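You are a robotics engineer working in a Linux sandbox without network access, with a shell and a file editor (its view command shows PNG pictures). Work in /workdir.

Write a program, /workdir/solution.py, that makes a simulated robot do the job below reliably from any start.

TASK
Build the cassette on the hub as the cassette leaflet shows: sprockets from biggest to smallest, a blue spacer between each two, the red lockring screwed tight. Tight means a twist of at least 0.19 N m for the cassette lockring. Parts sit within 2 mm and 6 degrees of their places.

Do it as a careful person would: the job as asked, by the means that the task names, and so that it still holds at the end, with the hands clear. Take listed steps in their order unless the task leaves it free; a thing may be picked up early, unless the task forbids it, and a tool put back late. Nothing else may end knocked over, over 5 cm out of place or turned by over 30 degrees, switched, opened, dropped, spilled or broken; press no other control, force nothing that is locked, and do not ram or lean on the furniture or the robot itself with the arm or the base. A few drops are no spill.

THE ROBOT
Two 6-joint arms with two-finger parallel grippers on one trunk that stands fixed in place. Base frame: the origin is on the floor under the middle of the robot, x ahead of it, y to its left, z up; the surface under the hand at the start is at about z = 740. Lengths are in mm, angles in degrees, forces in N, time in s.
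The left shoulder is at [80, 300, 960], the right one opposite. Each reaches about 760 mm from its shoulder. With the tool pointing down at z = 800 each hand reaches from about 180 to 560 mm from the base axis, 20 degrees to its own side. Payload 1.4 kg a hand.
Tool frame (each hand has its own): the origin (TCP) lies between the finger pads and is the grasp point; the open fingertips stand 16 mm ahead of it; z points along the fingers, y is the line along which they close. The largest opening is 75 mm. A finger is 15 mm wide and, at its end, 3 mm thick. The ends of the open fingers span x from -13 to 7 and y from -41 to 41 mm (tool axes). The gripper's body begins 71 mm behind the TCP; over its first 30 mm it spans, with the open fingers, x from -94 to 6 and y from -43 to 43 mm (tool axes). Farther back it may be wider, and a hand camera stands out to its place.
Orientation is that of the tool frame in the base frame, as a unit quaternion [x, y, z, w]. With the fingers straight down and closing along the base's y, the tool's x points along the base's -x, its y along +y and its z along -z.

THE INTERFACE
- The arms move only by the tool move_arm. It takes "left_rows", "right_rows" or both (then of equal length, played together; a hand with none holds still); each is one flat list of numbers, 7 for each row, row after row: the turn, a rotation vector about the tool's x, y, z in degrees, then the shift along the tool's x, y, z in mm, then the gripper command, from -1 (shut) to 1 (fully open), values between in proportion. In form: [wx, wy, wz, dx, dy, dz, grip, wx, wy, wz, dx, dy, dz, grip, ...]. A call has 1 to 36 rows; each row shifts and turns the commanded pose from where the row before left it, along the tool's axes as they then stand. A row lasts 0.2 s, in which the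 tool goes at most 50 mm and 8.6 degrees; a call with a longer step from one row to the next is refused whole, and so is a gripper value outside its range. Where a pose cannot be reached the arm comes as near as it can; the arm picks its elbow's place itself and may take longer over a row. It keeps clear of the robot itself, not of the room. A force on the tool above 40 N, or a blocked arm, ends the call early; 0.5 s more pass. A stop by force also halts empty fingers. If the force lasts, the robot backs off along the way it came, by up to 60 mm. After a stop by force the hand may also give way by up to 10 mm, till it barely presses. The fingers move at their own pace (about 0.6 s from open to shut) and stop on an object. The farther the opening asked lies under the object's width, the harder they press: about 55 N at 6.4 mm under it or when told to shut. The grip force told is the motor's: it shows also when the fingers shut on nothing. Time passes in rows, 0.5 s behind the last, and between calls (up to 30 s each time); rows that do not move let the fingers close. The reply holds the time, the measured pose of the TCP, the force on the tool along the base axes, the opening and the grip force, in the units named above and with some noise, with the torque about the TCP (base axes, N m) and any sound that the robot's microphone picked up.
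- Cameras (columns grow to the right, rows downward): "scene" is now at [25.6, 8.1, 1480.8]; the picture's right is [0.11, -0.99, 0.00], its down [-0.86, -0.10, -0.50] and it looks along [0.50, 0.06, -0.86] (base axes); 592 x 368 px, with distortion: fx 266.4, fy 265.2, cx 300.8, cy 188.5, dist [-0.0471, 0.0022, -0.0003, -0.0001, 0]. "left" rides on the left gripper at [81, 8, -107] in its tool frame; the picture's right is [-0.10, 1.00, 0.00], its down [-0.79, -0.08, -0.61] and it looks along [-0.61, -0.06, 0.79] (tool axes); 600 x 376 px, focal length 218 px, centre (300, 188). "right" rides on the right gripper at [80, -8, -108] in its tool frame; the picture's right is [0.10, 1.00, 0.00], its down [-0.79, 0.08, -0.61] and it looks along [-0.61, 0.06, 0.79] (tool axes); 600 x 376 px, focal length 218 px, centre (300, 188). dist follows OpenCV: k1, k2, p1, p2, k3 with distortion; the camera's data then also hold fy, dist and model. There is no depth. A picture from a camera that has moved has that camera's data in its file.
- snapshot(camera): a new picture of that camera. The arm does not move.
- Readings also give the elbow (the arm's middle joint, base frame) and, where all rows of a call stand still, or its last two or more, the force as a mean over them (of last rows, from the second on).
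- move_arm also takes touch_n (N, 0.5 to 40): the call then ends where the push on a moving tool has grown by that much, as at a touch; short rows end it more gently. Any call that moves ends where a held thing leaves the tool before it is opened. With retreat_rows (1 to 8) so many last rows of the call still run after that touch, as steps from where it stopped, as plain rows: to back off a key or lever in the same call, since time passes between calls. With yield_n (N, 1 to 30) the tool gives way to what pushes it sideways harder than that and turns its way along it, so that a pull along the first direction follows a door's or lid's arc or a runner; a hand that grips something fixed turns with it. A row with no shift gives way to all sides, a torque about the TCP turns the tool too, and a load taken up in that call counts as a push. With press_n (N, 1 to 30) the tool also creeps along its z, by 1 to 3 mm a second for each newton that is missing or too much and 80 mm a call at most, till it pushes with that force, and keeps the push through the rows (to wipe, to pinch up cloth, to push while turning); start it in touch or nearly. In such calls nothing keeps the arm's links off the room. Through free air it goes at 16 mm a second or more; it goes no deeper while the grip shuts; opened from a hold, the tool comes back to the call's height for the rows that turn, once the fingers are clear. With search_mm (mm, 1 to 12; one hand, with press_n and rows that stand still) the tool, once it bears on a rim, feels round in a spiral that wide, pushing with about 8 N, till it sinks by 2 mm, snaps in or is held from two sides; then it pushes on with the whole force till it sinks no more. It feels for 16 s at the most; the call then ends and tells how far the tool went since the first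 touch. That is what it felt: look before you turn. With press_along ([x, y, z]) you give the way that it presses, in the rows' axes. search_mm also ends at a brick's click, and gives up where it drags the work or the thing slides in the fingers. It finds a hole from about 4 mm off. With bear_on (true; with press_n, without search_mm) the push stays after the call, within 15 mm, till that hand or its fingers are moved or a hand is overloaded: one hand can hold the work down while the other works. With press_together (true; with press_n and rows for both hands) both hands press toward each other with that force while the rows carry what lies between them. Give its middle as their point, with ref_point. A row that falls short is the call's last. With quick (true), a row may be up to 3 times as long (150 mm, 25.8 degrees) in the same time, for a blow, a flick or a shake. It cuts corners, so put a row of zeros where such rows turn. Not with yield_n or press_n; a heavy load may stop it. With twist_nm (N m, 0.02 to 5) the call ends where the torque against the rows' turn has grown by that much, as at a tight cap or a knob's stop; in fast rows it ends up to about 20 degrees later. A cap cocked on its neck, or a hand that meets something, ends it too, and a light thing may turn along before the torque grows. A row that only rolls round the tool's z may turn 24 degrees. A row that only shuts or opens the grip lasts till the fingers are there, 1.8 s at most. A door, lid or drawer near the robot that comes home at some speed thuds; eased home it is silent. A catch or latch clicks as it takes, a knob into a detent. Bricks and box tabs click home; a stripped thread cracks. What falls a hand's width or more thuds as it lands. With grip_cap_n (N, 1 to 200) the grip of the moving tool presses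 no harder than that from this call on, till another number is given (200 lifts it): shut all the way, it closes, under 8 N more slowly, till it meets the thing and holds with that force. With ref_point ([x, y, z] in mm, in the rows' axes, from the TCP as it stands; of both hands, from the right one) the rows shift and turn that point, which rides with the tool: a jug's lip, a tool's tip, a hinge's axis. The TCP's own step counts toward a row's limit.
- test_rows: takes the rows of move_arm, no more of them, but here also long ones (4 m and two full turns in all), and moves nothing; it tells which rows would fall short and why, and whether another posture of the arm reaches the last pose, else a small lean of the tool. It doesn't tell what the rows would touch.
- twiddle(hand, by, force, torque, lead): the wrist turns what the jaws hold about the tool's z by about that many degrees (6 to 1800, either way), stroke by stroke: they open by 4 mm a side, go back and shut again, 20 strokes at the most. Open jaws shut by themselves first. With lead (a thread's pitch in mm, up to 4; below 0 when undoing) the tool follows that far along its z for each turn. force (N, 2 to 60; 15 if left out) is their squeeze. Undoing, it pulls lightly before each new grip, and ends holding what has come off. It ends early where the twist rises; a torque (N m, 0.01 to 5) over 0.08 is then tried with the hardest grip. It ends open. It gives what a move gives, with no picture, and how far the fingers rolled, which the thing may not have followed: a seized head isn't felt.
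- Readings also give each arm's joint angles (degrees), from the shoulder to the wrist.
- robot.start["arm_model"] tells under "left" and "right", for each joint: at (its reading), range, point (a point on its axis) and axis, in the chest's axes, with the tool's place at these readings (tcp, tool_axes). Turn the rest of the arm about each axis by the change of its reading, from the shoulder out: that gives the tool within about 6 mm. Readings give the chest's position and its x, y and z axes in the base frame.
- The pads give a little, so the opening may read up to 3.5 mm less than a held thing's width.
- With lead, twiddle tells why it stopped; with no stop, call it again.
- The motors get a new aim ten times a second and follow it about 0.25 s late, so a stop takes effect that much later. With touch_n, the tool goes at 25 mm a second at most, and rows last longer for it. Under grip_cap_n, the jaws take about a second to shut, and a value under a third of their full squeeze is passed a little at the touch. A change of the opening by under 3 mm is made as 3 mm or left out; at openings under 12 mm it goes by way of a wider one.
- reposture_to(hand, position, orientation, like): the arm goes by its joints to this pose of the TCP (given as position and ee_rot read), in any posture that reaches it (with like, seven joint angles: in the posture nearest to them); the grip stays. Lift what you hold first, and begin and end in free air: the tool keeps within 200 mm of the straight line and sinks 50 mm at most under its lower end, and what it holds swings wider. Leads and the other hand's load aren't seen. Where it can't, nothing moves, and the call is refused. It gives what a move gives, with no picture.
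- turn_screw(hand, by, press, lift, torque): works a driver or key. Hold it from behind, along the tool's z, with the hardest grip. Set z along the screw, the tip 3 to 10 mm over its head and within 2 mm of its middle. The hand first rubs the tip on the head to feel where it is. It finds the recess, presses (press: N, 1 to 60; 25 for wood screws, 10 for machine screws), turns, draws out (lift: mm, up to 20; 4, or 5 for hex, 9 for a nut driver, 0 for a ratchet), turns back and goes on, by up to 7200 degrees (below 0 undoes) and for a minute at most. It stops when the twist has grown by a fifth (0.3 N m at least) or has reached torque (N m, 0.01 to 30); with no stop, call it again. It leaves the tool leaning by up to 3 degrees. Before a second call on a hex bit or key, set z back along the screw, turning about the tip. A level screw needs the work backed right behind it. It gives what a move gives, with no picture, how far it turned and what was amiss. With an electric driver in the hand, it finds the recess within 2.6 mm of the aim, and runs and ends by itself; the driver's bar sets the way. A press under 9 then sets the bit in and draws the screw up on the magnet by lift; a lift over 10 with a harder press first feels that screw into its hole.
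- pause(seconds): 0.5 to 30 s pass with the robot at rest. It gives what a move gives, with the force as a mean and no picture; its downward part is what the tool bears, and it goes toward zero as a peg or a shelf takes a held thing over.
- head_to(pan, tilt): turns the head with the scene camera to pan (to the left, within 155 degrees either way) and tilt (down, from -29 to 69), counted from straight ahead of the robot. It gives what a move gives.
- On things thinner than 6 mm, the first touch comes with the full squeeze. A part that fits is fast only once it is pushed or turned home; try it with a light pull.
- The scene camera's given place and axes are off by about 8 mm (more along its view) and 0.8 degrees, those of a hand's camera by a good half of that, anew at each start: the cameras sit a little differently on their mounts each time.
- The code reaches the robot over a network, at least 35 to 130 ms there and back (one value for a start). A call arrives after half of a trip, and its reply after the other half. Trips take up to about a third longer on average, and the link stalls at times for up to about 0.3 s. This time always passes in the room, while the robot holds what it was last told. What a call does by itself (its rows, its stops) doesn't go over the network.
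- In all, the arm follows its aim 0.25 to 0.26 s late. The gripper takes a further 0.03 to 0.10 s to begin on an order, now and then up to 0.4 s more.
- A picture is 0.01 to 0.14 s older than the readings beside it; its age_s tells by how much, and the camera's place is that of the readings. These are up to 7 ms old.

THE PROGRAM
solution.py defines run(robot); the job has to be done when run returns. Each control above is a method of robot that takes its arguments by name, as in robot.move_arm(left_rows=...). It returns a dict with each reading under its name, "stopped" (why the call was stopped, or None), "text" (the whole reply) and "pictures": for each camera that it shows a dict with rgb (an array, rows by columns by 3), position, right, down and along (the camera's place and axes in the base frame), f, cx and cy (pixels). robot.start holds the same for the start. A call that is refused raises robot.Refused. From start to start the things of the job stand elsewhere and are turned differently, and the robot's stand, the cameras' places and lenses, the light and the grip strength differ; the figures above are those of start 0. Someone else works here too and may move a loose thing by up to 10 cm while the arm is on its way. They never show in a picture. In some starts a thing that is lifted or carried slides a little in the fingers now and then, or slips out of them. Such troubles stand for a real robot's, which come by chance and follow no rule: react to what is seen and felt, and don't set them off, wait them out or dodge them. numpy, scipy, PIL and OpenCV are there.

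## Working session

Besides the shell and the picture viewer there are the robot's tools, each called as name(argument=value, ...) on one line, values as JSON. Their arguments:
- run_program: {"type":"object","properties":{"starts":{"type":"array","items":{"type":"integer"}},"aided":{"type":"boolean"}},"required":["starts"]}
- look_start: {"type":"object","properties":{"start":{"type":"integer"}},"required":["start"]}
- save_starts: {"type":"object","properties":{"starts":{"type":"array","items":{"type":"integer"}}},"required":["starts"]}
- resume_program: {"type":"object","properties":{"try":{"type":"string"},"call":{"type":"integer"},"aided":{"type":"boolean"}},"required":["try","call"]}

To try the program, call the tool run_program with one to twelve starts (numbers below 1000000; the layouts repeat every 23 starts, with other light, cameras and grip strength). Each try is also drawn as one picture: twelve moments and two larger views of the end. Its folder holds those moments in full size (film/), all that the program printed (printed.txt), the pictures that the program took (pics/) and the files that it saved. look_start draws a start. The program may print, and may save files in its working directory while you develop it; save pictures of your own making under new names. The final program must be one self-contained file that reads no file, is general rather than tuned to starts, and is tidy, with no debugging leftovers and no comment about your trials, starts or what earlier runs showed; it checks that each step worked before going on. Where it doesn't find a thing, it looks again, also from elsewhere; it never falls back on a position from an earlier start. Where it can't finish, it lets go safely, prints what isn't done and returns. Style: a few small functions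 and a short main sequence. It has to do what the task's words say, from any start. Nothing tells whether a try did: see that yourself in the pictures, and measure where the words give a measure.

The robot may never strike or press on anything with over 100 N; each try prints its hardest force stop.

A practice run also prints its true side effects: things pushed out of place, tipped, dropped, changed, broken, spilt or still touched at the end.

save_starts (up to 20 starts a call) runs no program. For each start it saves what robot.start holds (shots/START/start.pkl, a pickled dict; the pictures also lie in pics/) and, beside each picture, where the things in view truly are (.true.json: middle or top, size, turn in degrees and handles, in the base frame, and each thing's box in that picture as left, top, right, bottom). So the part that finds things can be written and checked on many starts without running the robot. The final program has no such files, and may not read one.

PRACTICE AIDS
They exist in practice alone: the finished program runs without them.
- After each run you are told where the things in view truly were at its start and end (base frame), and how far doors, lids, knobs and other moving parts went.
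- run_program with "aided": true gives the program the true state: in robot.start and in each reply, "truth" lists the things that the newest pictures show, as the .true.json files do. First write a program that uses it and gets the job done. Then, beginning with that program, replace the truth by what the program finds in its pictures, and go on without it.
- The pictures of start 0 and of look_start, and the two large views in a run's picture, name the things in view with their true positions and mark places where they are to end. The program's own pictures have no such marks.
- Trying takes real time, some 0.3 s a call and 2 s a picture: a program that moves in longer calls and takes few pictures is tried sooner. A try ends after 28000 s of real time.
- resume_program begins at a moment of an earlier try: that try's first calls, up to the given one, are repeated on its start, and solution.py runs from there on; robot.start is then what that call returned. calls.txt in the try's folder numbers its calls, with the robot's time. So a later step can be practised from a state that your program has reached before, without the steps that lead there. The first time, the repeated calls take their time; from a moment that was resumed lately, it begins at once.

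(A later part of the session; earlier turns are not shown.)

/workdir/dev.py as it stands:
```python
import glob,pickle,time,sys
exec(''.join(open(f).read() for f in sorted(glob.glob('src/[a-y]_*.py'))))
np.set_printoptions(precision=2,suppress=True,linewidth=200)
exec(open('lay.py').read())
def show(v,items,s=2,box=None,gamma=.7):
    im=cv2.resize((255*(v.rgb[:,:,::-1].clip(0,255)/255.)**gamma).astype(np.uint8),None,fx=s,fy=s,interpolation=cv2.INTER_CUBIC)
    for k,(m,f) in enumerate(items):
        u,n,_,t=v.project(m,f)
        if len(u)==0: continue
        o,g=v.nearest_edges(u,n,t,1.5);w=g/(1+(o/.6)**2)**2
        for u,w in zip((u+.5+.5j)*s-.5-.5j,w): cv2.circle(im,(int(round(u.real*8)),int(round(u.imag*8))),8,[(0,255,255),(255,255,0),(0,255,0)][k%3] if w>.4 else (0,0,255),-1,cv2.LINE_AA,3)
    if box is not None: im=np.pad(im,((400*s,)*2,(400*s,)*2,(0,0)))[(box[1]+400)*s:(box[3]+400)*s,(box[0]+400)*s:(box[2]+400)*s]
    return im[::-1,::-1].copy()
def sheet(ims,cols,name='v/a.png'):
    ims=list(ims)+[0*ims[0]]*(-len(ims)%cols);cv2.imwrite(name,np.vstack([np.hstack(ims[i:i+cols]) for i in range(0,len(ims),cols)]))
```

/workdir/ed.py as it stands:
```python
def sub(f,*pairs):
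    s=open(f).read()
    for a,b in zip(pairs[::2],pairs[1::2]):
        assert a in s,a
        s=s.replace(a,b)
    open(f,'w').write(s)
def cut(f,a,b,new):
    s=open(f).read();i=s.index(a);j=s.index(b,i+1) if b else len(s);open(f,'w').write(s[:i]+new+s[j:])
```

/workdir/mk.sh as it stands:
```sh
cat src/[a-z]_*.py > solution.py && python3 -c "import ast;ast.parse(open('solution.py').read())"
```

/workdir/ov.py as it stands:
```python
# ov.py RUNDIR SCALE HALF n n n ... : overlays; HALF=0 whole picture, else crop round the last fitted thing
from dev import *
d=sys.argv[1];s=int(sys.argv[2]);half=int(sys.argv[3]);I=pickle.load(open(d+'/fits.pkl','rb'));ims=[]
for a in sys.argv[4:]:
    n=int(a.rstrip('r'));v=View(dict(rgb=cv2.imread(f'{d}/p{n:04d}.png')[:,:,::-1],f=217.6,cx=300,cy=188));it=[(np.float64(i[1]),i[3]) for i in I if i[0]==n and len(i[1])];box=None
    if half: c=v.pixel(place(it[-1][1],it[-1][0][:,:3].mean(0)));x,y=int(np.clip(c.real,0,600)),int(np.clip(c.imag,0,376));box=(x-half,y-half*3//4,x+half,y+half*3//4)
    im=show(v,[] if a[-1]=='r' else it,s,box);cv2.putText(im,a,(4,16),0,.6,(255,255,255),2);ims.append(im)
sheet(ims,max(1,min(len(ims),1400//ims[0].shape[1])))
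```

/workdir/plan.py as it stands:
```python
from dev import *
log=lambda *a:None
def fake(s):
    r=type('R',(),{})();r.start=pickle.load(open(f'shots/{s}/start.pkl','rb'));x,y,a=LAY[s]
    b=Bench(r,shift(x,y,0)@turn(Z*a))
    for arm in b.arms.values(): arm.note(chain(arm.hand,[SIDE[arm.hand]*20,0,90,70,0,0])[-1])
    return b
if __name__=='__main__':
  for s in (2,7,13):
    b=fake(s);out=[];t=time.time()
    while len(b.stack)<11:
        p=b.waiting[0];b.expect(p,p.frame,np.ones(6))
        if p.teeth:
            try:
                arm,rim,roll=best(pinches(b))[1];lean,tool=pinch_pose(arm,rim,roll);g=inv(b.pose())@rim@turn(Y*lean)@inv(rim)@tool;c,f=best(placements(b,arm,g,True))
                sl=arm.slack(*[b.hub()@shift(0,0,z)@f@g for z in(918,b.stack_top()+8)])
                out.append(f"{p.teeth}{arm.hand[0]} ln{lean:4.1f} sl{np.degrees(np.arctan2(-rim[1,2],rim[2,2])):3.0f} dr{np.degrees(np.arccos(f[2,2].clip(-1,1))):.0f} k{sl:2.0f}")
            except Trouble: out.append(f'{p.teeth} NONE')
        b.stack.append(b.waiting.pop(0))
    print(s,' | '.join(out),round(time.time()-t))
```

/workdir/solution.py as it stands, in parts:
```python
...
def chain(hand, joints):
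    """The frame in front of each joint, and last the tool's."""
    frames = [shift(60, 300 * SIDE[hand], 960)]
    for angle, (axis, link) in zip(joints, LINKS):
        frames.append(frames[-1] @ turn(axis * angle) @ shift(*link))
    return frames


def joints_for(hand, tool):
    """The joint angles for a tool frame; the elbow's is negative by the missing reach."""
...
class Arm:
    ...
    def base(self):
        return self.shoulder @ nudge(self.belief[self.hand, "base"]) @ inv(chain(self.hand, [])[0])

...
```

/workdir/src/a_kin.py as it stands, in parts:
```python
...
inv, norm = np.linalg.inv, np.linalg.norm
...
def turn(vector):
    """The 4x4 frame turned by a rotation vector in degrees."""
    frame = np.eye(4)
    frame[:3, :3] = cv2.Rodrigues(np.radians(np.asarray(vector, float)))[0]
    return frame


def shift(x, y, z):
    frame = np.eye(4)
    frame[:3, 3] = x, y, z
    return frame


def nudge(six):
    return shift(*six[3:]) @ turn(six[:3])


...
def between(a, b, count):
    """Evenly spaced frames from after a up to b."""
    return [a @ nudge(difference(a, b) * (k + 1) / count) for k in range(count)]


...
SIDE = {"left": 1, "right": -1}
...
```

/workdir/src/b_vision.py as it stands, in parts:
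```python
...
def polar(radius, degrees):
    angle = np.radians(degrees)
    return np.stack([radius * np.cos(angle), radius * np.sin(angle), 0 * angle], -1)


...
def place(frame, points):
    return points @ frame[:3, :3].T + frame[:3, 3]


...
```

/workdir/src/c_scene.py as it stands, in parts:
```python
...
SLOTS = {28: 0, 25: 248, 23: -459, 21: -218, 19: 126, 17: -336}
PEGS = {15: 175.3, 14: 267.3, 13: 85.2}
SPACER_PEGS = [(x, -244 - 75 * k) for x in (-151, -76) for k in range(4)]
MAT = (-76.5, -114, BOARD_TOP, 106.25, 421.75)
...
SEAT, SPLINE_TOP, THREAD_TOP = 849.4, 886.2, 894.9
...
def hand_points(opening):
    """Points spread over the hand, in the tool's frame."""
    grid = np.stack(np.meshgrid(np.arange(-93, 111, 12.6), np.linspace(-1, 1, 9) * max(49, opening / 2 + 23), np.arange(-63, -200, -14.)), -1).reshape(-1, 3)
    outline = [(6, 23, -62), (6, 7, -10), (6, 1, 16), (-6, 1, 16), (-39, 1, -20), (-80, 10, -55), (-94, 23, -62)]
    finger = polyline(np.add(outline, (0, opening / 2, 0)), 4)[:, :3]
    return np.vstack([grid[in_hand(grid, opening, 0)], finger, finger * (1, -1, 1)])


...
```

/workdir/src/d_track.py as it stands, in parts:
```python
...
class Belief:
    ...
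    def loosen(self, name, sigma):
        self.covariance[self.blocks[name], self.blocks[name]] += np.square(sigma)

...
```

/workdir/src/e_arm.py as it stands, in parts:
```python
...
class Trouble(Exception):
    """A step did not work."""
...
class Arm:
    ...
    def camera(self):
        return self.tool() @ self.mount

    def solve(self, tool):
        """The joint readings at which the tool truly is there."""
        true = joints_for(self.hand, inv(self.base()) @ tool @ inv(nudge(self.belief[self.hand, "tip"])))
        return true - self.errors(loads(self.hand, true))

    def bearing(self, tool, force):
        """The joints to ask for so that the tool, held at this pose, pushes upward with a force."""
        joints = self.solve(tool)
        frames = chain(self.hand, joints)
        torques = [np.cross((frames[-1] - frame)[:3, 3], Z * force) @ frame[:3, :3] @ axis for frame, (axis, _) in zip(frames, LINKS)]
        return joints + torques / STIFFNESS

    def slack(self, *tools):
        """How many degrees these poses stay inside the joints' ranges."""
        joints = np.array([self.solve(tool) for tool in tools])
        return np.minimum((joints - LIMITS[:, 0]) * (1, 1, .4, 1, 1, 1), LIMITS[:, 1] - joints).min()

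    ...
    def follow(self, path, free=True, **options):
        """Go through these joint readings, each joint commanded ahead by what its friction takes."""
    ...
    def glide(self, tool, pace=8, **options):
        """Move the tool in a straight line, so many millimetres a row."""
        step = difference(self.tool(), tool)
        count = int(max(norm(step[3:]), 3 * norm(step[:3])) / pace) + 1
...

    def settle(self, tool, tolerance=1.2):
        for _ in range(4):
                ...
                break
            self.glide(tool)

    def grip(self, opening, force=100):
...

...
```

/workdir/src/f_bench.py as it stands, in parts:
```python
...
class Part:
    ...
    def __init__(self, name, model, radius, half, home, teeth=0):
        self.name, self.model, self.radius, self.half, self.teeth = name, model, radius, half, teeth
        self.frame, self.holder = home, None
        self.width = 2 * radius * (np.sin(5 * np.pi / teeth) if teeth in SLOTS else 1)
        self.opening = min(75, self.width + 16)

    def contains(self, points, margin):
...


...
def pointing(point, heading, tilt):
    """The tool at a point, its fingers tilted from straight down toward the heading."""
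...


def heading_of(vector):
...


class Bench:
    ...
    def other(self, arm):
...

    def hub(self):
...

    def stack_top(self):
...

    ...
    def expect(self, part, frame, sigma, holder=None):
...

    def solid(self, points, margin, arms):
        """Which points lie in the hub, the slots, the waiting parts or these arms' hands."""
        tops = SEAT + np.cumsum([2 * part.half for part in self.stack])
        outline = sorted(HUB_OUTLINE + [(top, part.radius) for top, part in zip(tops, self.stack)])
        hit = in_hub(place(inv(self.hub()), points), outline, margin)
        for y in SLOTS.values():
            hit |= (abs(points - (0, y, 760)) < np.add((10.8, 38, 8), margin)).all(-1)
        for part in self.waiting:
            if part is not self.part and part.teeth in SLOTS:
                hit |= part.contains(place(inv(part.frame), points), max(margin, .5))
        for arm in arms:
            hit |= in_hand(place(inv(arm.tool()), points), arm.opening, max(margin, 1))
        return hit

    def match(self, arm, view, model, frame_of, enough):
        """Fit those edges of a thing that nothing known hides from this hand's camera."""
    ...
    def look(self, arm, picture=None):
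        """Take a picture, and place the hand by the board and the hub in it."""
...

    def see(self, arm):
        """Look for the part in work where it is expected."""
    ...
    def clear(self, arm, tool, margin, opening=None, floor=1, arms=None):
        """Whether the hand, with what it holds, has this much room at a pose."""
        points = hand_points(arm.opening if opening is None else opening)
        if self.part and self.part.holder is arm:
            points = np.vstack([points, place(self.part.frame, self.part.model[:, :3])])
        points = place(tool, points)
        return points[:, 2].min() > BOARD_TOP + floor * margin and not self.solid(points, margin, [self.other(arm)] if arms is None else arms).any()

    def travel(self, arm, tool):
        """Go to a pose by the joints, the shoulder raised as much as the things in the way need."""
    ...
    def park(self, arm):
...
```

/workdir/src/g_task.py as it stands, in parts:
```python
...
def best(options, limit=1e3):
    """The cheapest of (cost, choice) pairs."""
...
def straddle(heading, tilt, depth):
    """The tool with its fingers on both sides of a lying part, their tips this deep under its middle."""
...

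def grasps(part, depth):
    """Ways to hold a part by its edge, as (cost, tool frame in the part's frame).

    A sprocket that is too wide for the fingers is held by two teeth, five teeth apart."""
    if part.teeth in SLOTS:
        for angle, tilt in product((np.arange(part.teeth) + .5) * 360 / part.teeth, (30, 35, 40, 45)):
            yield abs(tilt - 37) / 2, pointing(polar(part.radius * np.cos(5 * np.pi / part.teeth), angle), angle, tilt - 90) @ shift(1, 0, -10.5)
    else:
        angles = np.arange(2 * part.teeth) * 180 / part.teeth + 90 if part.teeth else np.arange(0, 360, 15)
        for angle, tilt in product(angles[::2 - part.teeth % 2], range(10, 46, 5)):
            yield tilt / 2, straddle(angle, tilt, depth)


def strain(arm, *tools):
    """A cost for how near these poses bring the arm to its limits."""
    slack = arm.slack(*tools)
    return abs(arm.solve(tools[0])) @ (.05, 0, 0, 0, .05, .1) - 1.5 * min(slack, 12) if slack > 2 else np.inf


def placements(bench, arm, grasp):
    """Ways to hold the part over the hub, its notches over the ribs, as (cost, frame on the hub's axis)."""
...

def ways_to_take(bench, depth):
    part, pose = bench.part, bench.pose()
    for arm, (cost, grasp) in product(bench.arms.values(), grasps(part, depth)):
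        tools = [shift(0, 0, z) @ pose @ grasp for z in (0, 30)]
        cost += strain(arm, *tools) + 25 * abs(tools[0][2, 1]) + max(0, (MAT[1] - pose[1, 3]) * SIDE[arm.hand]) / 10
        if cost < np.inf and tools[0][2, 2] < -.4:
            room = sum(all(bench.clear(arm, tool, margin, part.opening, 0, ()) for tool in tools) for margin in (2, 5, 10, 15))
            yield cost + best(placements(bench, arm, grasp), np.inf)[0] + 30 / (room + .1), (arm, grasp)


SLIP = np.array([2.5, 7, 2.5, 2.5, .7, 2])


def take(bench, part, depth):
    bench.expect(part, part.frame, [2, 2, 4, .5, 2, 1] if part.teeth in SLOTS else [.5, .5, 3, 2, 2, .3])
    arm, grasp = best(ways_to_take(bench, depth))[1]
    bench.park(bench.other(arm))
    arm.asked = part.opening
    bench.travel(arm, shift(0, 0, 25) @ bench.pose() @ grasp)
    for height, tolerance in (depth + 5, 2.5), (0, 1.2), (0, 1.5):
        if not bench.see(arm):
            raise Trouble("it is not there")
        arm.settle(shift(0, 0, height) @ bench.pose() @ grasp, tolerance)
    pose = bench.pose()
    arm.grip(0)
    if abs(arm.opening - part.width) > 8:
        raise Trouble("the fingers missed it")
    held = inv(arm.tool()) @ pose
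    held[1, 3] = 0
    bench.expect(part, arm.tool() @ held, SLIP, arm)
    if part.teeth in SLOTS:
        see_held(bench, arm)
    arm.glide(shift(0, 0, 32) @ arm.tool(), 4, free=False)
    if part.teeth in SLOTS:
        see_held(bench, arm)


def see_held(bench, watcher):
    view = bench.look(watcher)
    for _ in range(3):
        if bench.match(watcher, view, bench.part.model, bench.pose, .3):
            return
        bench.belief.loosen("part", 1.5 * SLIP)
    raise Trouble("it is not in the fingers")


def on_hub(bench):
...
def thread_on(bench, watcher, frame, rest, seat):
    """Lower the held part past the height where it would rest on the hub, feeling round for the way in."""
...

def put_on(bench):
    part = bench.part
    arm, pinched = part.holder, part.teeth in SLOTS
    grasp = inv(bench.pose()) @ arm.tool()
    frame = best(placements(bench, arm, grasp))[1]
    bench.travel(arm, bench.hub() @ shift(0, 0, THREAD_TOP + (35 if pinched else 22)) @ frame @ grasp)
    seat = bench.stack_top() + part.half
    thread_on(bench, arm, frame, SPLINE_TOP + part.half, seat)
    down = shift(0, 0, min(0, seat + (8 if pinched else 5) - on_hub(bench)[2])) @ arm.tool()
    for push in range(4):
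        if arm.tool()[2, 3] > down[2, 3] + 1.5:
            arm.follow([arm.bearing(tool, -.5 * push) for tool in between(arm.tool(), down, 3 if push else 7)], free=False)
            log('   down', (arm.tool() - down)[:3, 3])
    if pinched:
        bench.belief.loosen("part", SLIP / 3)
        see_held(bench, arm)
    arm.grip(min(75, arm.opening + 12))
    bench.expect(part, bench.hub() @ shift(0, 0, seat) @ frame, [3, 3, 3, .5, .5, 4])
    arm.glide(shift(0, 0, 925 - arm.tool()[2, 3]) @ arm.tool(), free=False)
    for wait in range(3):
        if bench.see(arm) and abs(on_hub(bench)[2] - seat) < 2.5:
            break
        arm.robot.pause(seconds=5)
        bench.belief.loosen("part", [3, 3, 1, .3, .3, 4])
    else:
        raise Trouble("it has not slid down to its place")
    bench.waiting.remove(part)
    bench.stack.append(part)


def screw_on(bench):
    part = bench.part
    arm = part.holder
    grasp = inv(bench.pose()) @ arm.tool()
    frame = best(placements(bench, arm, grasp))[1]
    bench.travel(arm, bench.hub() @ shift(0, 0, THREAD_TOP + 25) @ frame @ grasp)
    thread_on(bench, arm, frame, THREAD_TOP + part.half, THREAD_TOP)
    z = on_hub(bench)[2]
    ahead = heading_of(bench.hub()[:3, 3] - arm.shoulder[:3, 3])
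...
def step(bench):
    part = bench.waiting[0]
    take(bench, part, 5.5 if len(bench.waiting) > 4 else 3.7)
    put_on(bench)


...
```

View /workdir/v/a.png

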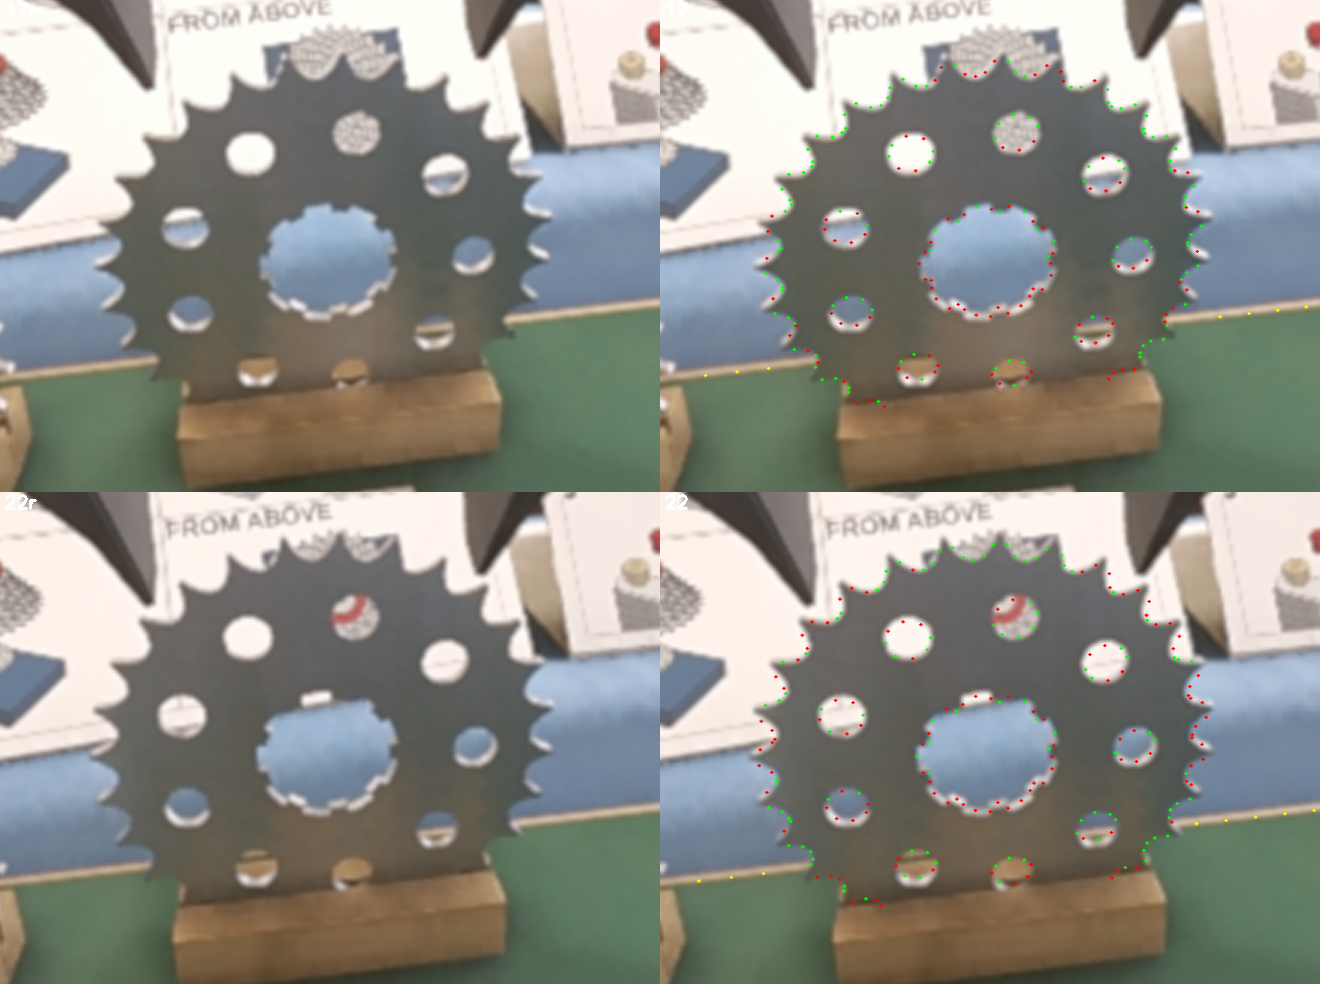

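```bash
cd /workdir
cat > x.py <<'E'
from ed import *
f='src/g_task.py'
cut(f,'def grasps','def strain','''PITCH = (0, 5, 10, 15, 20)
def grasps(part, depth):
    """Ways to hold a part by its edge, as (cost, tool frame in the part's frame).

    A sprocket that is too wide for the fingers is held between its bore and its rim."""
    if part.teeth in SLOTS:
        for angle, side, tilt, lean in product(range(0, 360, 10), (1, -1), (20, 28, 36), PITCH):
            inner = turn(Z * (angle - 90 * side)) @ shift(0, side * 15, 0) @ turn(X * -side * lean)
            width = part.width * np.cos(np.radians(lean))
            yield abs(tilt - 26) / 2 + lean ** 2 / 15, inner @ straddle(0, tilt, depth) @ shift(-1, side * width / 2, 0)
    else:
        for angle, tilt in product(range(0, 360, 15), range(10, 46, 5)):
            yield tilt / 2, straddle(angle, tilt, depth)


''')
cut(f,'def ways_to_take','def see_held','''def ways_to_take(bench, depth):
    part, pose = bench.part, bench.pose()
    for arm, (cost, grasp) in product(bench.arms.values(), grasps(part, depth)):
        tools = pose @ grasp, pose @ shift(0, 0, 16) @ grasp, shift(0, 0, 30) @ pose @ grasp
        if tools[0][2, 3] > pose[2, 3]:
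            cost += strain(arm, *tools) + max(0, (MAT[1] - pose[1, 3]) * SIDE[arm.hand]) / 20
            if cost < np.inf:
                room = sum(all(bench.clear(arm, tool, margin, part.opening, 0, ()) for tool in tools) for margin in (2, 5, 10, 15))
                yield cost + best(placements(bench, arm, grasp), np.inf)[0] + 30 / (room + .01), (arm, grasp)


SLIP = np.array([2.5, 7, 2.5, 2.5, .7, 2])


def take(bench, part, depth):
    bench.expect(part, part.frame, [2, 2, 4, .5, 2, 1] if part.teeth in SLOTS else [.5, .5, 3, 2, 2, .3])
    cost, (arm, grasp) = best(ways_to_take(bench, depth))
    log('  plan', arm.hand, cost, np.degrees(np.arcsin(grasp[2, :2])), arm.solve(bench.pose() @ grasp))
    bench.park(bench.other(arm))
    arm.asked = part.opening
    bench.travel(arm, shift(0, 0, 12) @ bench.pose() @ shift(0, 0, 16) @ grasp)
    for height, tolerance in (depth + 5, 2.5), (0, 1.2), (0, 1.5):
        if not bench.see(arm):
            raise Trouble("it is not there")
        arm.settle(bench.pose() @ shift(0, 0, height) @ grasp, tolerance)
    pose = bench.pose()
    arm.grip(0)
    if abs(arm.opening - part.width) > 8:
        raise Trouble("the fingers missed it")
    held = inv(arm.tool()) @ pose
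    held[1, 3] = inv(grasp)[1, 3]
    bench.expect(part, arm.tool() @ held, SLIP, arm)
    if part.teeth in SLOTS:
        see_held(bench, arm)
    arm.glide(shift(0, 0, 32) @ arm.tool(), 4, free=False)
    if part.teeth in SLOTS:
        see_held(bench, arm)


''')
cut(f,'def put_on','def screw_on','''def rub(bench, arm, force):
    """Press on the part with a fingertip on each side of the hub, and move it round till it sinks."""
    z = on_hub(bench)[2]
    ahead = heading_of(bench.hub()[:3, 3] - arm.shoulder[:3, 3])
    tips = lambda heading, tilt: pointing(place(bench.hub(), Z * (z + bench.part.half)), heading, tilt) @ shift(-5, 0, -16)
    tool = best((strain(arm, tips(ahead + swing, tilt), shift(0, 0, 20) @ tips(ahead + swing, tilt)) + tilt / 2, tips(ahead + swing, tilt)) for swing, tilt in product(range(-90, 91, 30), range(5, 36, 5)))[1]
    arm.asked = 42
    arm.glide(shift(0, 0, 20) @ tool)
    bench.see(arm)
    arm.settle(shift(0, 0, 3) @ tool)
    pose = inv(bench.hub()) @ bench.pose()
    phase = (heading_of(pose[:3, 0]) - 10) % 40 - 20
    at = lambda twist: bench.hub() @ turn(Z * (twist - phase)) @ shift(*-pose[:2, 3], 0) @ inv(bench.hub()) @ tool
    path = [arm.bearing(tool, -force * t) for t in np.linspace(0, 1, 5)]
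    for t in np.linspace(0, 1, 24):
        size = 5 * np.sin(np.pi * t ** 1.5)
        path.append(arm.bearing(shift(*polar(size, 1080 * t)) @ at(1.5 * size * np.sin(9 * t)), -force))
    arm.follow(path, free=False)
    log('   rubbed', (arm.tool() - tool)[:3, 3])
    bench.belief.loosen("part", [3, 3, 4, 1.5, 1.5, 2])
    bench.see(arm)
    arm.glide(shift(0, 0, 25) @ tool, free=False)


def find_on_hub(bench, arm, frame, seat):
    view = bench.look(arm)
    bench.expect(bench.part, bench.hub() @ shift(0, 0, seat) @ frame, np.ones(6))
    sigma = np.array([3, 3, 4, 1.5, 1.5, 3])
    frames = [bench.hub() @ shift(0, 0, z) @ frame for z in np.arange(seat, THREAD_TOP + 2, 6)]
    fits = [view.fit(bench.part.model, inv(arm.camera()) @ frame, np.diag(sigma ** 2)) for frame in frames]
    fit, frame = max(zip(fits, frames), key=lambda pair: pair[0].merit)
    bench.expect(bench.part, frame @ nudge(fit.nudge), sigma)
    return bench.match(arm, view, bench.part.model, bench.pose, .3)


def put_on(bench):
    part = bench.part
    arm, wide = part.holder, part.teeth in SLOTS
    grasp = inv(bench.pose()) @ arm.tool()
    frame = best(placements(bench, arm, grasp))[1]
    bench.travel(arm, bench.hub() @ shift(0, 0, THREAD_TOP + (30 if wide else 22)) @ frame @ grasp)
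    seat = bench.stack_top() + part.half
    if wide:
        tip = min((place(grasp, np.array([6, side * arm.opening / 2, 16])) for side in (1, -1)), key=norm)
        aside = lambda size: frame @ shift(*polar(size, heading_of(tip)))
        log('   tip', tip)
        thread_on(bench, arm, aside(2), THREAD_TOP - tip[2], SPLINE_TOP - tip[2])
        tool = bench.hub() @ shift(0, 0, SPLINE_TOP - tip[2]) @ aside(-1) @ inv(bench.pose()) @ arm.tool()
        arm.follow([arm.bearing(tool, -.5)] * 2, free=False)
        see_held(bench, arm)
    else:
        thread_on(bench, arm, frame, SPLINE_TOP + part.half, seat)
        down = shift(0, 0, min(0, seat + 5 - on_hub(bench)[2])) @ arm.tool()
        for push in range(4):
            if arm.tool()[2, 3] > down[2, 3] + 1.5:
                arm.follow([arm.bearing(tool, -.5 * push) for tool in between(arm.tool(), down, 3 if push else 7)], free=False)
                log('   down', (arm.tool() - down)[:3, 3])
    arm.grip(min(75, arm.opening + (6 if wide else 12)))
    bench.expect(part, bench.pose(), np.ones(6))
    arm.glide(shift(0, 0, 925 - arm.tool()[2, 3]) @ arm.tool(), 4, free=False)
    for force in 2, 4, 6:
        if find_on_hub(bench, arm, frame, seat) and abs(on_hub(bench)[2] - seat) < 2.5:
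            break
        rub(bench, arm, force)
    else:
        raise Trouble("it has not slid down to its place")
    bench.waiting.remove(part)
    bench.stack.append(part)


''')
sub(f,'take(bench, part, 5.5 if','take(bench, part, 4.5 if part.teeth in SLOTS else 5.5 if')
sub('src/f_bench.py','2 * radius * (np.sin(5 * np.pi / teeth) if teeth in SLOTS else 1)','radius - 15 if teeth in SLOTS else 2 * radius',
'''            if part is not self.part and part.teeth in SLOTS:
                hit |= part.contains(place(inv(part.frame), points), max(margin, .5))
''','''            if part is not self.part:
                hit |= part.contains(place(inv(part.frame), points), max(margin, .5))
        if margin > 0:
            low = points[..., 2] < 765.5 + margin
            hit[low] |= (norm(points[low][:, None, :2] - ALL_PEGS, axis=-1) < 16 + min(margin, 2)).any(-1)
''')
sub('src/c_scene.py','MAT = (','ALL_PEGS = np.array(SPACER_PEGS + [(-113.7, y) for y in (4, *PEGS.values())])\nMAT = (')
E
python3 x.py && cat > x.py <<'E'
from plan import *
for s in range(17):
    b=fake(s);out=[];t0=time.time()
    for p in [p for p in b.waiting if p.teeth in SLOTS]:
        b.expect(p,p.frame,np.ones(6))
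        try:
            c,(arm,g)=best(ways_to_take(b,4.5));t=b.pose()@g;a=np.degrees(np.arcsin(g[2,:2]))
            out.append(f"{p.teeth}{arm.hand[0]} c{c:.0f} t{-a[0]:.0f} p{abs(a[1]):.0f} k{arm.slack(t):.0f} z{place(t,hand_points(p.opening))[:,2].min():.0f}")
        except Trouble: out.append('NONE')
        b.stack+=[b.waiting.pop(0),b.waiting.pop(0)]
    print(s,' | '.join(out),round(time.time()-t0))
E
python3 x.py
```

```text
0 28l c-6 t28 p10 k14 z803 | 25l c2 t35 p10 k14 z802 | 23r c-5 t28 p10 k16 z798 | 21r c11 t35 p15 k13 z792 | 19l c5 t35 p10 k10 z789 | 17r c-2 t28 p10 k12 z772 21
1 28l c-7 t28 p10 k17 z803 | 25l c-0 t28 p10 k12 z794 | 23r c-4 t28 p10 k14 z798 | 21r c13 t35 p15 k12 z792 | 19l c2 t27 p15 k15 z791 | 17r c0 t28 p10 k12 z772 22
2 28l c-11 t28 p5 k18 z794 | 25l c-8 t28 p5 k10 z785 | 23r c3 t28 p10 k10 z798 | 21r c21 t34 p20 k13 z797 | 19l c-6 t28 p10 k16 z781 | 17r c2 t27 p15 k13 z782 22
3 28l c-8 t28 p5 k12 z794 | 25l c-9 t28 p5 k13 z785 | 23r c-3 t28 p10 k10 z790 | 21r c7 t35 p15 k16 z792 | 19l c-5 t28 p10 k11 z781 | 17r c-2 t35 p10 k15 z778 23
4 28l c-6 t28 p10 k19 z803 | 25l c-4 t28 p10 k12 z794 | 23r c1 t35 p10 k13 z801 | 21l c14 t27 p15 k14 z771 | 19l c0 t35 p10 k13 z786 | 17r c2 t35 p10 k14 z780 21
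5 28l c-8 t28 p5 k13 z794 | 25l c-6 t28 p5 k12 z785 | 23r c0 t28 p10 k8 z790 | 21r c12 t35 p15 k11 z792 | 19l c-6 t28 p10 k13 z781 | 17r c0 t35 p10 k13 z778 22
6 28l c-8 t28 p5 k13 z794 | 25l c-5 t28 p10 k12 z794 | 23r c5 t35 p10 k11 z801 | 21l c14 t27 p15 k13 z771 | 19l c-2 t28 p10 k14 z787 | 17r c8 t35 p15 k12 z788 21
7 28l c-8 t36 p5 k15 z803 | 25l c-2 t28 p10 k15 z797 | 23r c-12 t28 p5 k17 z783 | 21r c3 t35 p10 k12 z786 | 19l c-2 t28 p10 k16 z781 | 17r c-7 t28 p10 k18 z781 24
8 28l c-7 t28 p10 k15 z803 | 25l c1 t35 p10 k14 z802 | 23r c-5 t28 p10 k16 z798 | 21r c10 t35 p15 k14 z792 | 19l c5 t35 p10 k10 z789 | 17r c-3 t28 p10 k12 z772 21
9 28l c-7 t28 p10 k20 z803 | 25l c-6 t28 p10 k13 z794 | 23r c-5 t28 p10 k18 z798 | 21r c5 t35 p10 k12 z786 | 19l c-1 t35 p10 k12 z786 | 17r c-4 t28 p10 k14 z772 22
10 28l c-6 t28 p10 k20 z803 | 25l c-6 t28 p10 k12 z794 | 23r c-0 t35 p10 k12 z797 | 21l c14 t27 p15 k13 z771 | 19l c-1 t35 p10 k13 z786 | 17r c1 t35 p10 k11 z778 20
11 28l c-8 t36 p5 k15 z798 | 25l c-6 t28 p5 k12 z785 | 23r c-3 t28 p10 k13 z798 | 21r c3 t35 p10 k12 z786 | 19l c-6 t28 p10 k12 z781 | 17r c-4 t28 p10 k15 z772 22
12 28l c-9 t28 p5 k13 z794 | 25l c-6 t28 p10 k13 z794 | 23r c-2 t28 p10 k13 z793 | 21r c11 t35 p15 k12 z792 | 19l c-4 t28 p10 k14 z781 | 17r c-2 t35 p10 k12 z778 21
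13 28l c-4 t28 p10 k13 z795 | 25l c4 t28 p10 k6 z786 | 23r c-3 t28 p10 k13 z793 | 21r c10 t35 p15 k14 z792 | 19l c10 t35 p15 k11 z796 | 17r c-1 t35 p10 k12 z778 19
14 28l c-7 t28 p10 k19 z803 | 25l c-6 t28 p10 k14 z794 | 23r c4 t27 p15 k13 z802 | 21l c16 t27 p15 k11 z771 | 19l c-3 t28 p10 k13 z781 | 17r c3 t27 p15 k14 z782 21
15 28l c-7 t28 p10 k17 z803 | 25l c-4 t28 p10 k13 z794 | 23r c-5 t28 p10 k16 z798 | 21r c8 t35 p10 k10 z786 | 19l c-0 t35 p10 k11 z786 | 17r c-4 t28 p10 k14 z772 20
16 28l c-8 t28 p10 k17 z803 | 25l c-6 t28 p10 k15 z794 | 23r c-4 t28 p10 k14 z798 | 21r c1 t35 p10 k13 z786 | 19l c-3 t28 p10 k11 z781 | 17r c-2 t28 p10 k13 z781 21
```

```bash
cd /workdir && cat > x.py <<'E'
from ed import *
sub('src/f_bench.py','''        points = place(tool, points)
''','''        wrist = arm.base() @ chain(arm.hand, joints_for(arm.hand, inv(arm.base()) @ tool))[3]
        points = np.vstack([place(tool, points), place(wrist, np.array(list(product((-38, 0, 38), repeat=3))))])
''')
E
python3 x.py && sh mk.sh && echo "_MODES={0:'stand',7:'stand',4:'stand'}" >> solution.py
```

```text
(no output)
```

run_program(starts=[0,7,4])

```text
start 0: the program ran to its end; ended at 47 s after 23 calls; force stops 0; side effects: none; picture: runs/018_start0/film.png
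truly, at the start (base frame, mm): twenty-eight tooth sprocket middle [548.0, 152.0, 811.0], turned -85.0 degrees; cassette spacer middle [494.0, -98.0, 763.0], turned -85.0 degrees; twenty-five tooth sprocket middle [527.0, 400.0, 805.0], turned -85.0 degrees; cassette spacer middle [500.0, -173.0, 763.0], turned -85.0 degrees; twenty-three tooth sprocket middle [588.0, -305.0, 801.0], turned -85.0 degrees; cassette spacer middle [506.0, -247.0, 763.0], turned -85.0 degrees; twenty-one tooth sprocket middle [567.0, -65.0, 797.0], turned -85.0 degrees; cassette spacer middle [513.0, -322.0, 763.0], turned -85.0 degrees; nineteen tooth sprocket middle [537.0, 278.0, 793.0], turned -85.0 degrees; cassette spacer middle [419.0, -104.0, 763.0], turned -85.0 degrees; seventeen tooth sprocket middle [577.0, -182.0, 789.0], turned -85.0 degrees; cassette spacer middle [425.0, -179.0, 763.0], turned -85.0 degrees; fifteen tooth sprocket middle [420.0, 316.0, 763.0], turned 20.0 degrees; cassette spacer middle [432.0, -254.0, 763.0], turned -85.0 degrees; fourteen tooth sprocket middle [412.0, 408.0, 763.0], turned 13.0 degrees; cassette spacer middle [438.0, -328.0, 763.0], turned -85.0 degrees
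truly, at the end (base frame, mm): twenty-eight tooth sprocket middle [550.0, 153.0, 811.0], turned -101.0 degrees; cassette spacer middle [494.0, -98.0, 763.0], turned -85.0 degrees; cassette spacer middle [500.0, -173.0, 763.0], turned -85.0 degrees; twenty-three tooth sprocket middle [588.0, -305.0, 801.0], turned -85.0 degrees; cassette spacer middle [506.0, -247.0, 763.0], turned -85.0 degrees; twenty-one tooth sprocket middle [567.0, -65.0, 797.0], turned -85.0 degrees; cassette spacer middle [513.0, -322.0, 763.0], turned -85.0 degrees; nineteen tooth sprocket middle [537.0, 278.0, 793.0], turned -85.0 degrees; cassette spacer middle [419.0, -104.0, 763.0], turned -85.0 degrees; seventeen tooth sprocket middle [577.0, -182.0, 789.0], turned -85.0 degrees; cassette spacer middle [425.0, -179.0, 763.0], turned -85.0 degrees; fifteen tooth sprocket middle [420.0, 316.0, 763.0], turned 20.0 degrees; cassette spacer middle [432.0, -254.0, 763.0], turned -85.0 degrees; cassette spacer middle [438.0, -328.0, 763.0], turned -85.0 degrees; thirteen tooth sprocket middle [428.0, 226.0, 763.0], turned 6.0 degrees; cassette lockring middle [434.0, 147.0, 761.0], turned -85.0 degrees

start 7: the program ran to its end; ended at 49 s after 20 calls; force stops 0; side effects: cs cog28 is still touched; picture: runs/018_start7/film.png
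truly, at the start (base frame, mm): twenty-eight tooth sprocket middle [603.0, 51.0, 811.0], turned -85.0 degrees; cassette spacer middle [550.0, -199.0, 763.0], turned -85.0 degrees; twenty-five tooth sprocket middle [580.0, 298.0, 805.0], turned -85.0 degrees; cassette spacer middle [557.0, -274.0, 763.0], turned -85.0 degrees; twenty-three tooth sprocket middle [646.0, -406.0, 801.0], turned -85.0 degrees; cassette spacer middle [564.0, -349.0, 763.0], turned -85.0 degrees; twenty-one tooth sprocket middle [623.0, -166.0, 797.0], turned -85.0 degrees; cassette spacer middle [571.0, -423.0, 763.0], turned -85.0 degrees; nineteen tooth sprocket middle [591.0, 177.0, 793.0], turned -85.0 degrees; cassette spacer middle [475.0, -206.0, 763.0], turned -85.0 degrees; seventeen tooth sprocket middle [634.0, -283.0, 789.0], turned -85.0 degrees; cassette spacer middle [482.0, -281.0, 763.0], turned -85.0 degrees; fifteen tooth sprocket middle [474.0, 214.0, 763.0], turned 20.0 degrees; cassette spacer middle [489.0, -356.0, 763.0], turned -85.0 degrees; fourteen tooth sprocket middle [465.0, 305.0, 763.0], turned 13.0 degrees; cassette spacer middle [496.0, -430.0, 763.0], turned -85.0 degrees
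truly, at the end (base frame, mm): twenty-eight tooth sprocket middle [605.0, 49.0, 812.0], turned -134.0 degrees; cassette spacer middle [550.0, -200.0, 763.0], turned -85.0 degrees; cassette spacer middle [557.0, -274.0, 763.0], turned -85.0 degrees; twenty-three tooth sprocket middle [646.0, -406.0, 801.0], turned -85.0 degrees; cassette spacer middle [564.0, -349.0, 763.0], turned -85.0 degrees; twenty-one tooth sprocket middle [623.0, -166.0, 797.0], turned -85.0 degrees; cassette spacer middle [571.0, -424.0, 763.0], turned -85.0 degrees; nineteen tooth sprocket middle [591.0, 177.0, 793.0], turned -85.0 degrees; cassette spacer middle [476.0, -206.0, 763.0], turned -85.0 degrees; seventeen tooth sprocket middle [634.0, -283.0, 789.0], turned -85.0 degrees; cassette spacer middle [482.0, -281.0, 763.0], turned -85.0 degrees; fifteen tooth sprocket middle [474.0, 214.0, 763.0], turned 20.0 degrees; cassette spacer middle [489.0, -356.0, 763.0], turned -85.0 degrees; fourteen tooth sprocket middle [465.0, 305.0, 763.0], turned 13.0 degrees; cassette spacer middle [496.0, -430.0, 763.0], turned -85.0 degrees; thirteen tooth sprocket middle [482.0, 124.0, 763.0], turned 6.0 degrees

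start 4: the program ran to its end; ended at 50 s after 27 calls; force stops 0; side effects: cs cog28 is still touched; picture: runs/018_start4/film.png
truly, at the start (base frame, mm): twenty-eight tooth sprocket middle [558.0, 98.0, 811.0], turned -92.0 degrees; cassette spacer middle [473.0, -144.0, 763.0], turned -92.0 degrees; twenty-five tooth sprocket middle [566.0, 346.0, 805.0], turned -92.0 degrees; cassette spacer middle [471.0, -219.0, 763.0], turned -92.0 degrees; twenty-three tooth sprocket middle [542.0, -361.0, 801.0], turned -92.0 degrees; cassette spacer middle [468.0, -294.0, 763.0], turned -92.0 degrees; twenty-one tooth sprocket middle [550.0, -120.0, 797.0], turned -92.0 degrees; cassette spacer middle [465.0, -369.0, 763.0], turned -92.0 degrees; nineteen tooth sprocket middle [562.0, 224.0, 793.0], turned -92.0 degrees; cassette spacer middle [398.0, -141.0, 763.0], turned -92.0 degrees; seventeen tooth sprocket middle [546.0, -238.0, 789.0], turned -92.0 degrees; cassette spacer middle [396.0, -216.0, 763.0], turned -92.0 degrees; fifteen tooth sprocket middle [450.0, 276.0, 763.0], turned 13.0 degrees; cassette spacer middle [393.0, -291.0, 763.0], turned -92.0 degrees; fourteen tooth sprocket middle [453.0, 368.0, 763.0], turned 6.0 degrees; cassette spacer middle [390.0, -366.0, 763.0], turned -92.0 degrees
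truly, at the end (base frame, mm): twenty-eight tooth sprocket middle [557.0, 99.0, 829.0], turned -97.0 degrees; cassette spacer middle [473.0, -144.0, 763.0], turned -92.0 degrees; twenty-five tooth sprocket middle [566.0, 346.0, 805.0], turned -92.0 degrees; cassette spacer middle [471.0, -219.0, 763.0], turned -92.0 degrees; twenty-three tooth sprocket middle [542.0, -361.0, 801.0], turned -92.0 degrees; cassette spacer middle [468.0, -294.0, 763.0], turned -92.0 degrees; twenty-one tooth sprocket middle [550.0, -120.0, 797.0], turned -92.0 degrees; cassette spacer middle [465.0, -369.0, 763.0], turned -92.0 degrees; nineteen tooth sprocket middle [562.0, 224.0, 793.0], turned -92.0 degrees; cassette spacer middle [398.0, -141.0, 763.0], turned -92.0 degrees; seventeen tooth sprocket middle [546.0, -238.0, 789.0], turned -92.0 degrees; cassette spacer middle [396.0, -216.0, 763.0], turned -92.0 degrees; fifteen tooth sprocket middle [450.0, 276.0, 763.0], turned 13.0 degrees; cassette spacer middle [393.0, -291.0, 763.0], turned -92.0 degrees; cassette spacer middle [390.0, -366.0, 763.0], turned -92.0 degrees; thirteen tooth sprocket middle [447.0, 186.0, 763.0], turned -1.0 degrees
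```

```bash
cd /workdir && for s in 0 7 4; do cat runs/018_start$s/log.txt | tail -n +7 | cut -c1-220; done; python3 ov.py runs/018_start4 1 0 15 $(grep -o 'pic[0-9]*' runs/018_start4/log.txt | tail -3 | tr -d pic)
```

```text
[12|23] == take 28-tooth sprocket 4.5
[12|23] plan left -3.6638414589587427 [-27.5 -10. ] [-27. 41.6 122.1 -58.1 6.8 104.8]
[15|38] pic15 l board 0.19 FAIL [0. 0. 0.] hub 0.00 FAIL [-0. 0.3 1. ]
[15|38] part 0.34 nudge [-0.4 1. -0.7 -4.3 -1.8 -0. ] at [ -0.4 0.8 811.3] tilt [-57.3 -0.1] phase 2.2
[16|40] settle l 1 [-1.6 1.6 -0.9]
[17|40] pic17 l board 0.21 FAIL [0. 0. 0.] hub 0.00 FAIL [-0. 0.3 1. ]
[17|40] part 0.35 nudge [-0.5 0.1 -0. -0.7 -3.2 -1.6] at [ -0.4 1.2 811.2] tilt [-57.3 -0.2] phase 2.7
[19|42] settle l 2 [-0.6 0.2 -0.5]
[20|42] pic20 l board 0.19 FAIL [0. 0. 0.] hub 0.00 FAIL [-0. 0.3 1. ]
[20|42] part 0.34 nudge [ 0.1 -0. 0. -0.1 1. 0.4] at [ -0.4 1.2 811.2] tilt [-57.3 -0.2] phase 2.8
[21|44] grip (0,) -> 42.3 54.6 q [-28. 41. 123. -60. 9. 106.]
[22|44] pic22 l board 0.26 [-0.9 -2.7 -0.9] hub 0.00 FAIL [-0. 0.3 1. ]
[22|44] part 0.32 nudge [-0.3 0.6 -0. 1. -1.1 -0.9] at [ -1.1 -0.8 809. ] tilt [-57.3 -0.6] phase 1.5 inhand [ 3.9 -38.1 18.8] [-0.4 0.6 0.1]
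[23|47] !! move_arm ['stopped in row 7 (left hand): the held thing left the tool; the commanded pose is now the measured one']
[23|47] EXC [('glide', 492), ('follow', 483), ('<lambda>', 925), ('_se', 950), ('send', 474)] Trouble('the left arm stopped: stopped in row 7 (left hand): the held thing left the tool; the commanded pose is now the measu
[23|47] END real 63 cpu 11
[12|22] == take 28-tooth sprocket 4.5
[12|22] plan left -8.69230143970366 [-27.9 -5. ] [-34.6 54.8 97.8 -56.3 12.9 96.4]
[15|40] pic15 l board 0.22 [ 4.7 0.5 -2. ] hub 0.00 FAIL [-0. -0.1 1.3]
[15|40] part 0.41 nudge [ 0.2 -0.7 -1.7 0.5 0.8 -0. ] at [ -0. -0.7 811.1] tilt [-57.3 0.3] phase -8.4
[19|49] settle l 4 [ 8.6 1.1 54.6]
[20|49] pic20 l board 0.21 FAIL [0. 0. 0.] hub 0.00 FAIL [-0. -0.1 1.3]
[20|49] part 0.21 FAIL nudge [ 0.1 0.1 0. -0.8 1.3 0.5] at [ -0. -0.7 811.1] tilt [-57.3 0.3] phase -8.4
[20|49] EXC [('main', 910), ('step', 904), ('<lambda>', 925), ('f', 983), ('take', 744)] Trouble('it is not there')
[20|49] END real 78 cpu 12
[12|23] == take 28-tooth sprocket 4.5
[12|23] plan left -9.792962940737693 [-27.9 -5. ] [-27. 50.3 112.6 -60.5 -0.7 97.2]
[15|40] pic15 l board 0.49 [ 0.4 1.9 -2. ] hub 0.27 FAIL [0.1 0.2 2.2]
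[15|40] part 0.45 nudge [-0.1 -0.2 -0. 0.9 -0.4 0.4] at [ -0.5 0.5 810.6] tilt [-57.3 -0.1] phase -1.5
[16|41] settle l 1 [ 0.1 0. -0.2]
[17|41] pic17 l board 0.44 [-0.8 -2.1 -0.1] hub 0.27 FAIL [0.1 0.2 2.2]
[17|41] part 0.46 nudge [ 0. -0. 0.1 0.4 0.2 -0.2] at [ -0.5 0.3 810.4] tilt [-57.3 -0. ] phase -1.6
[20|44] settle l 3 [ 0.2 -0.5 1. ]
[21|44] pic21 l board 0.40 [-0.3 -1.3 0.1] hub 0.00 FAIL [0.1 0.2 2.2]
[21|44] part 0.43 nudge [ 0. -0. 0. 0.2 0.1 -0. ] at [ -0.4 0.3 810.3] tilt [-57.3 -0. ] phase -2.1
[23|46] settle l 2 [-0.2 -1.1 -0.1]
[24|48] grip (0,) -> 42.5 53.0 q [-27. 51. 113. -62. -1. 98.]
[25|48] pic25 l board 0.38 [ 0.2 0.3 -0.2] hub 0.00 FAIL [0.1 0.2 2.2]
[25|48] part 0.44 nudge [-0. -0.9 1.9 0.7 1.3 -0.3] at [ 0.4 -0.9 810.5] tilt [-57.3 0. ] phase -7.3 inhand [ 2.1 -37.4 15.5] [-0.1 -0.5 -2.1]
[27|50] pic27 l board 0.45 [-0.3 0.4 -1.3] hub 0.00 FAIL [0.1 0.2 2.2]
[27|50] part 0.20 FAIL nudge [-0. 0. -0.1 0.1 -0.3 -0.2] at [ -3.1 1.6 828.6] tilt [-57.2 -0.1] phase 17.7 inhand [ 2.1 -37.4 15.5] [-0.1 -0.5 -2.1]
[27|50] part 0.27 FAIL nudge [-0.9 1.5 0.5 0.2 -0.1 -0.9] at [ -3.1 1.6 828.6] tilt [-57.2 -0.1] phase 17.7 inhand [ 2.1 -37.4 15.5] [-0.1 -0.5 -2.1]
[27|50] part 0.27 FAIL nudge [-0.9 1.5 0.4 0. -0.6 -0.7] at [ -3.1 1.6 828.6] tilt [-57.2 -0.1] phase 17.7 inhand [ 2.1 -37.4 15.5] [-0.1 -0.5 -2.1]
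[27|50] EXC [('step', 904), ('<lambda>', 925), ('f', 983), ('take', 757), ('see_held', 766)] Trouble('it is not in the fingers')
[27|50] END real 68 cpu 13
```

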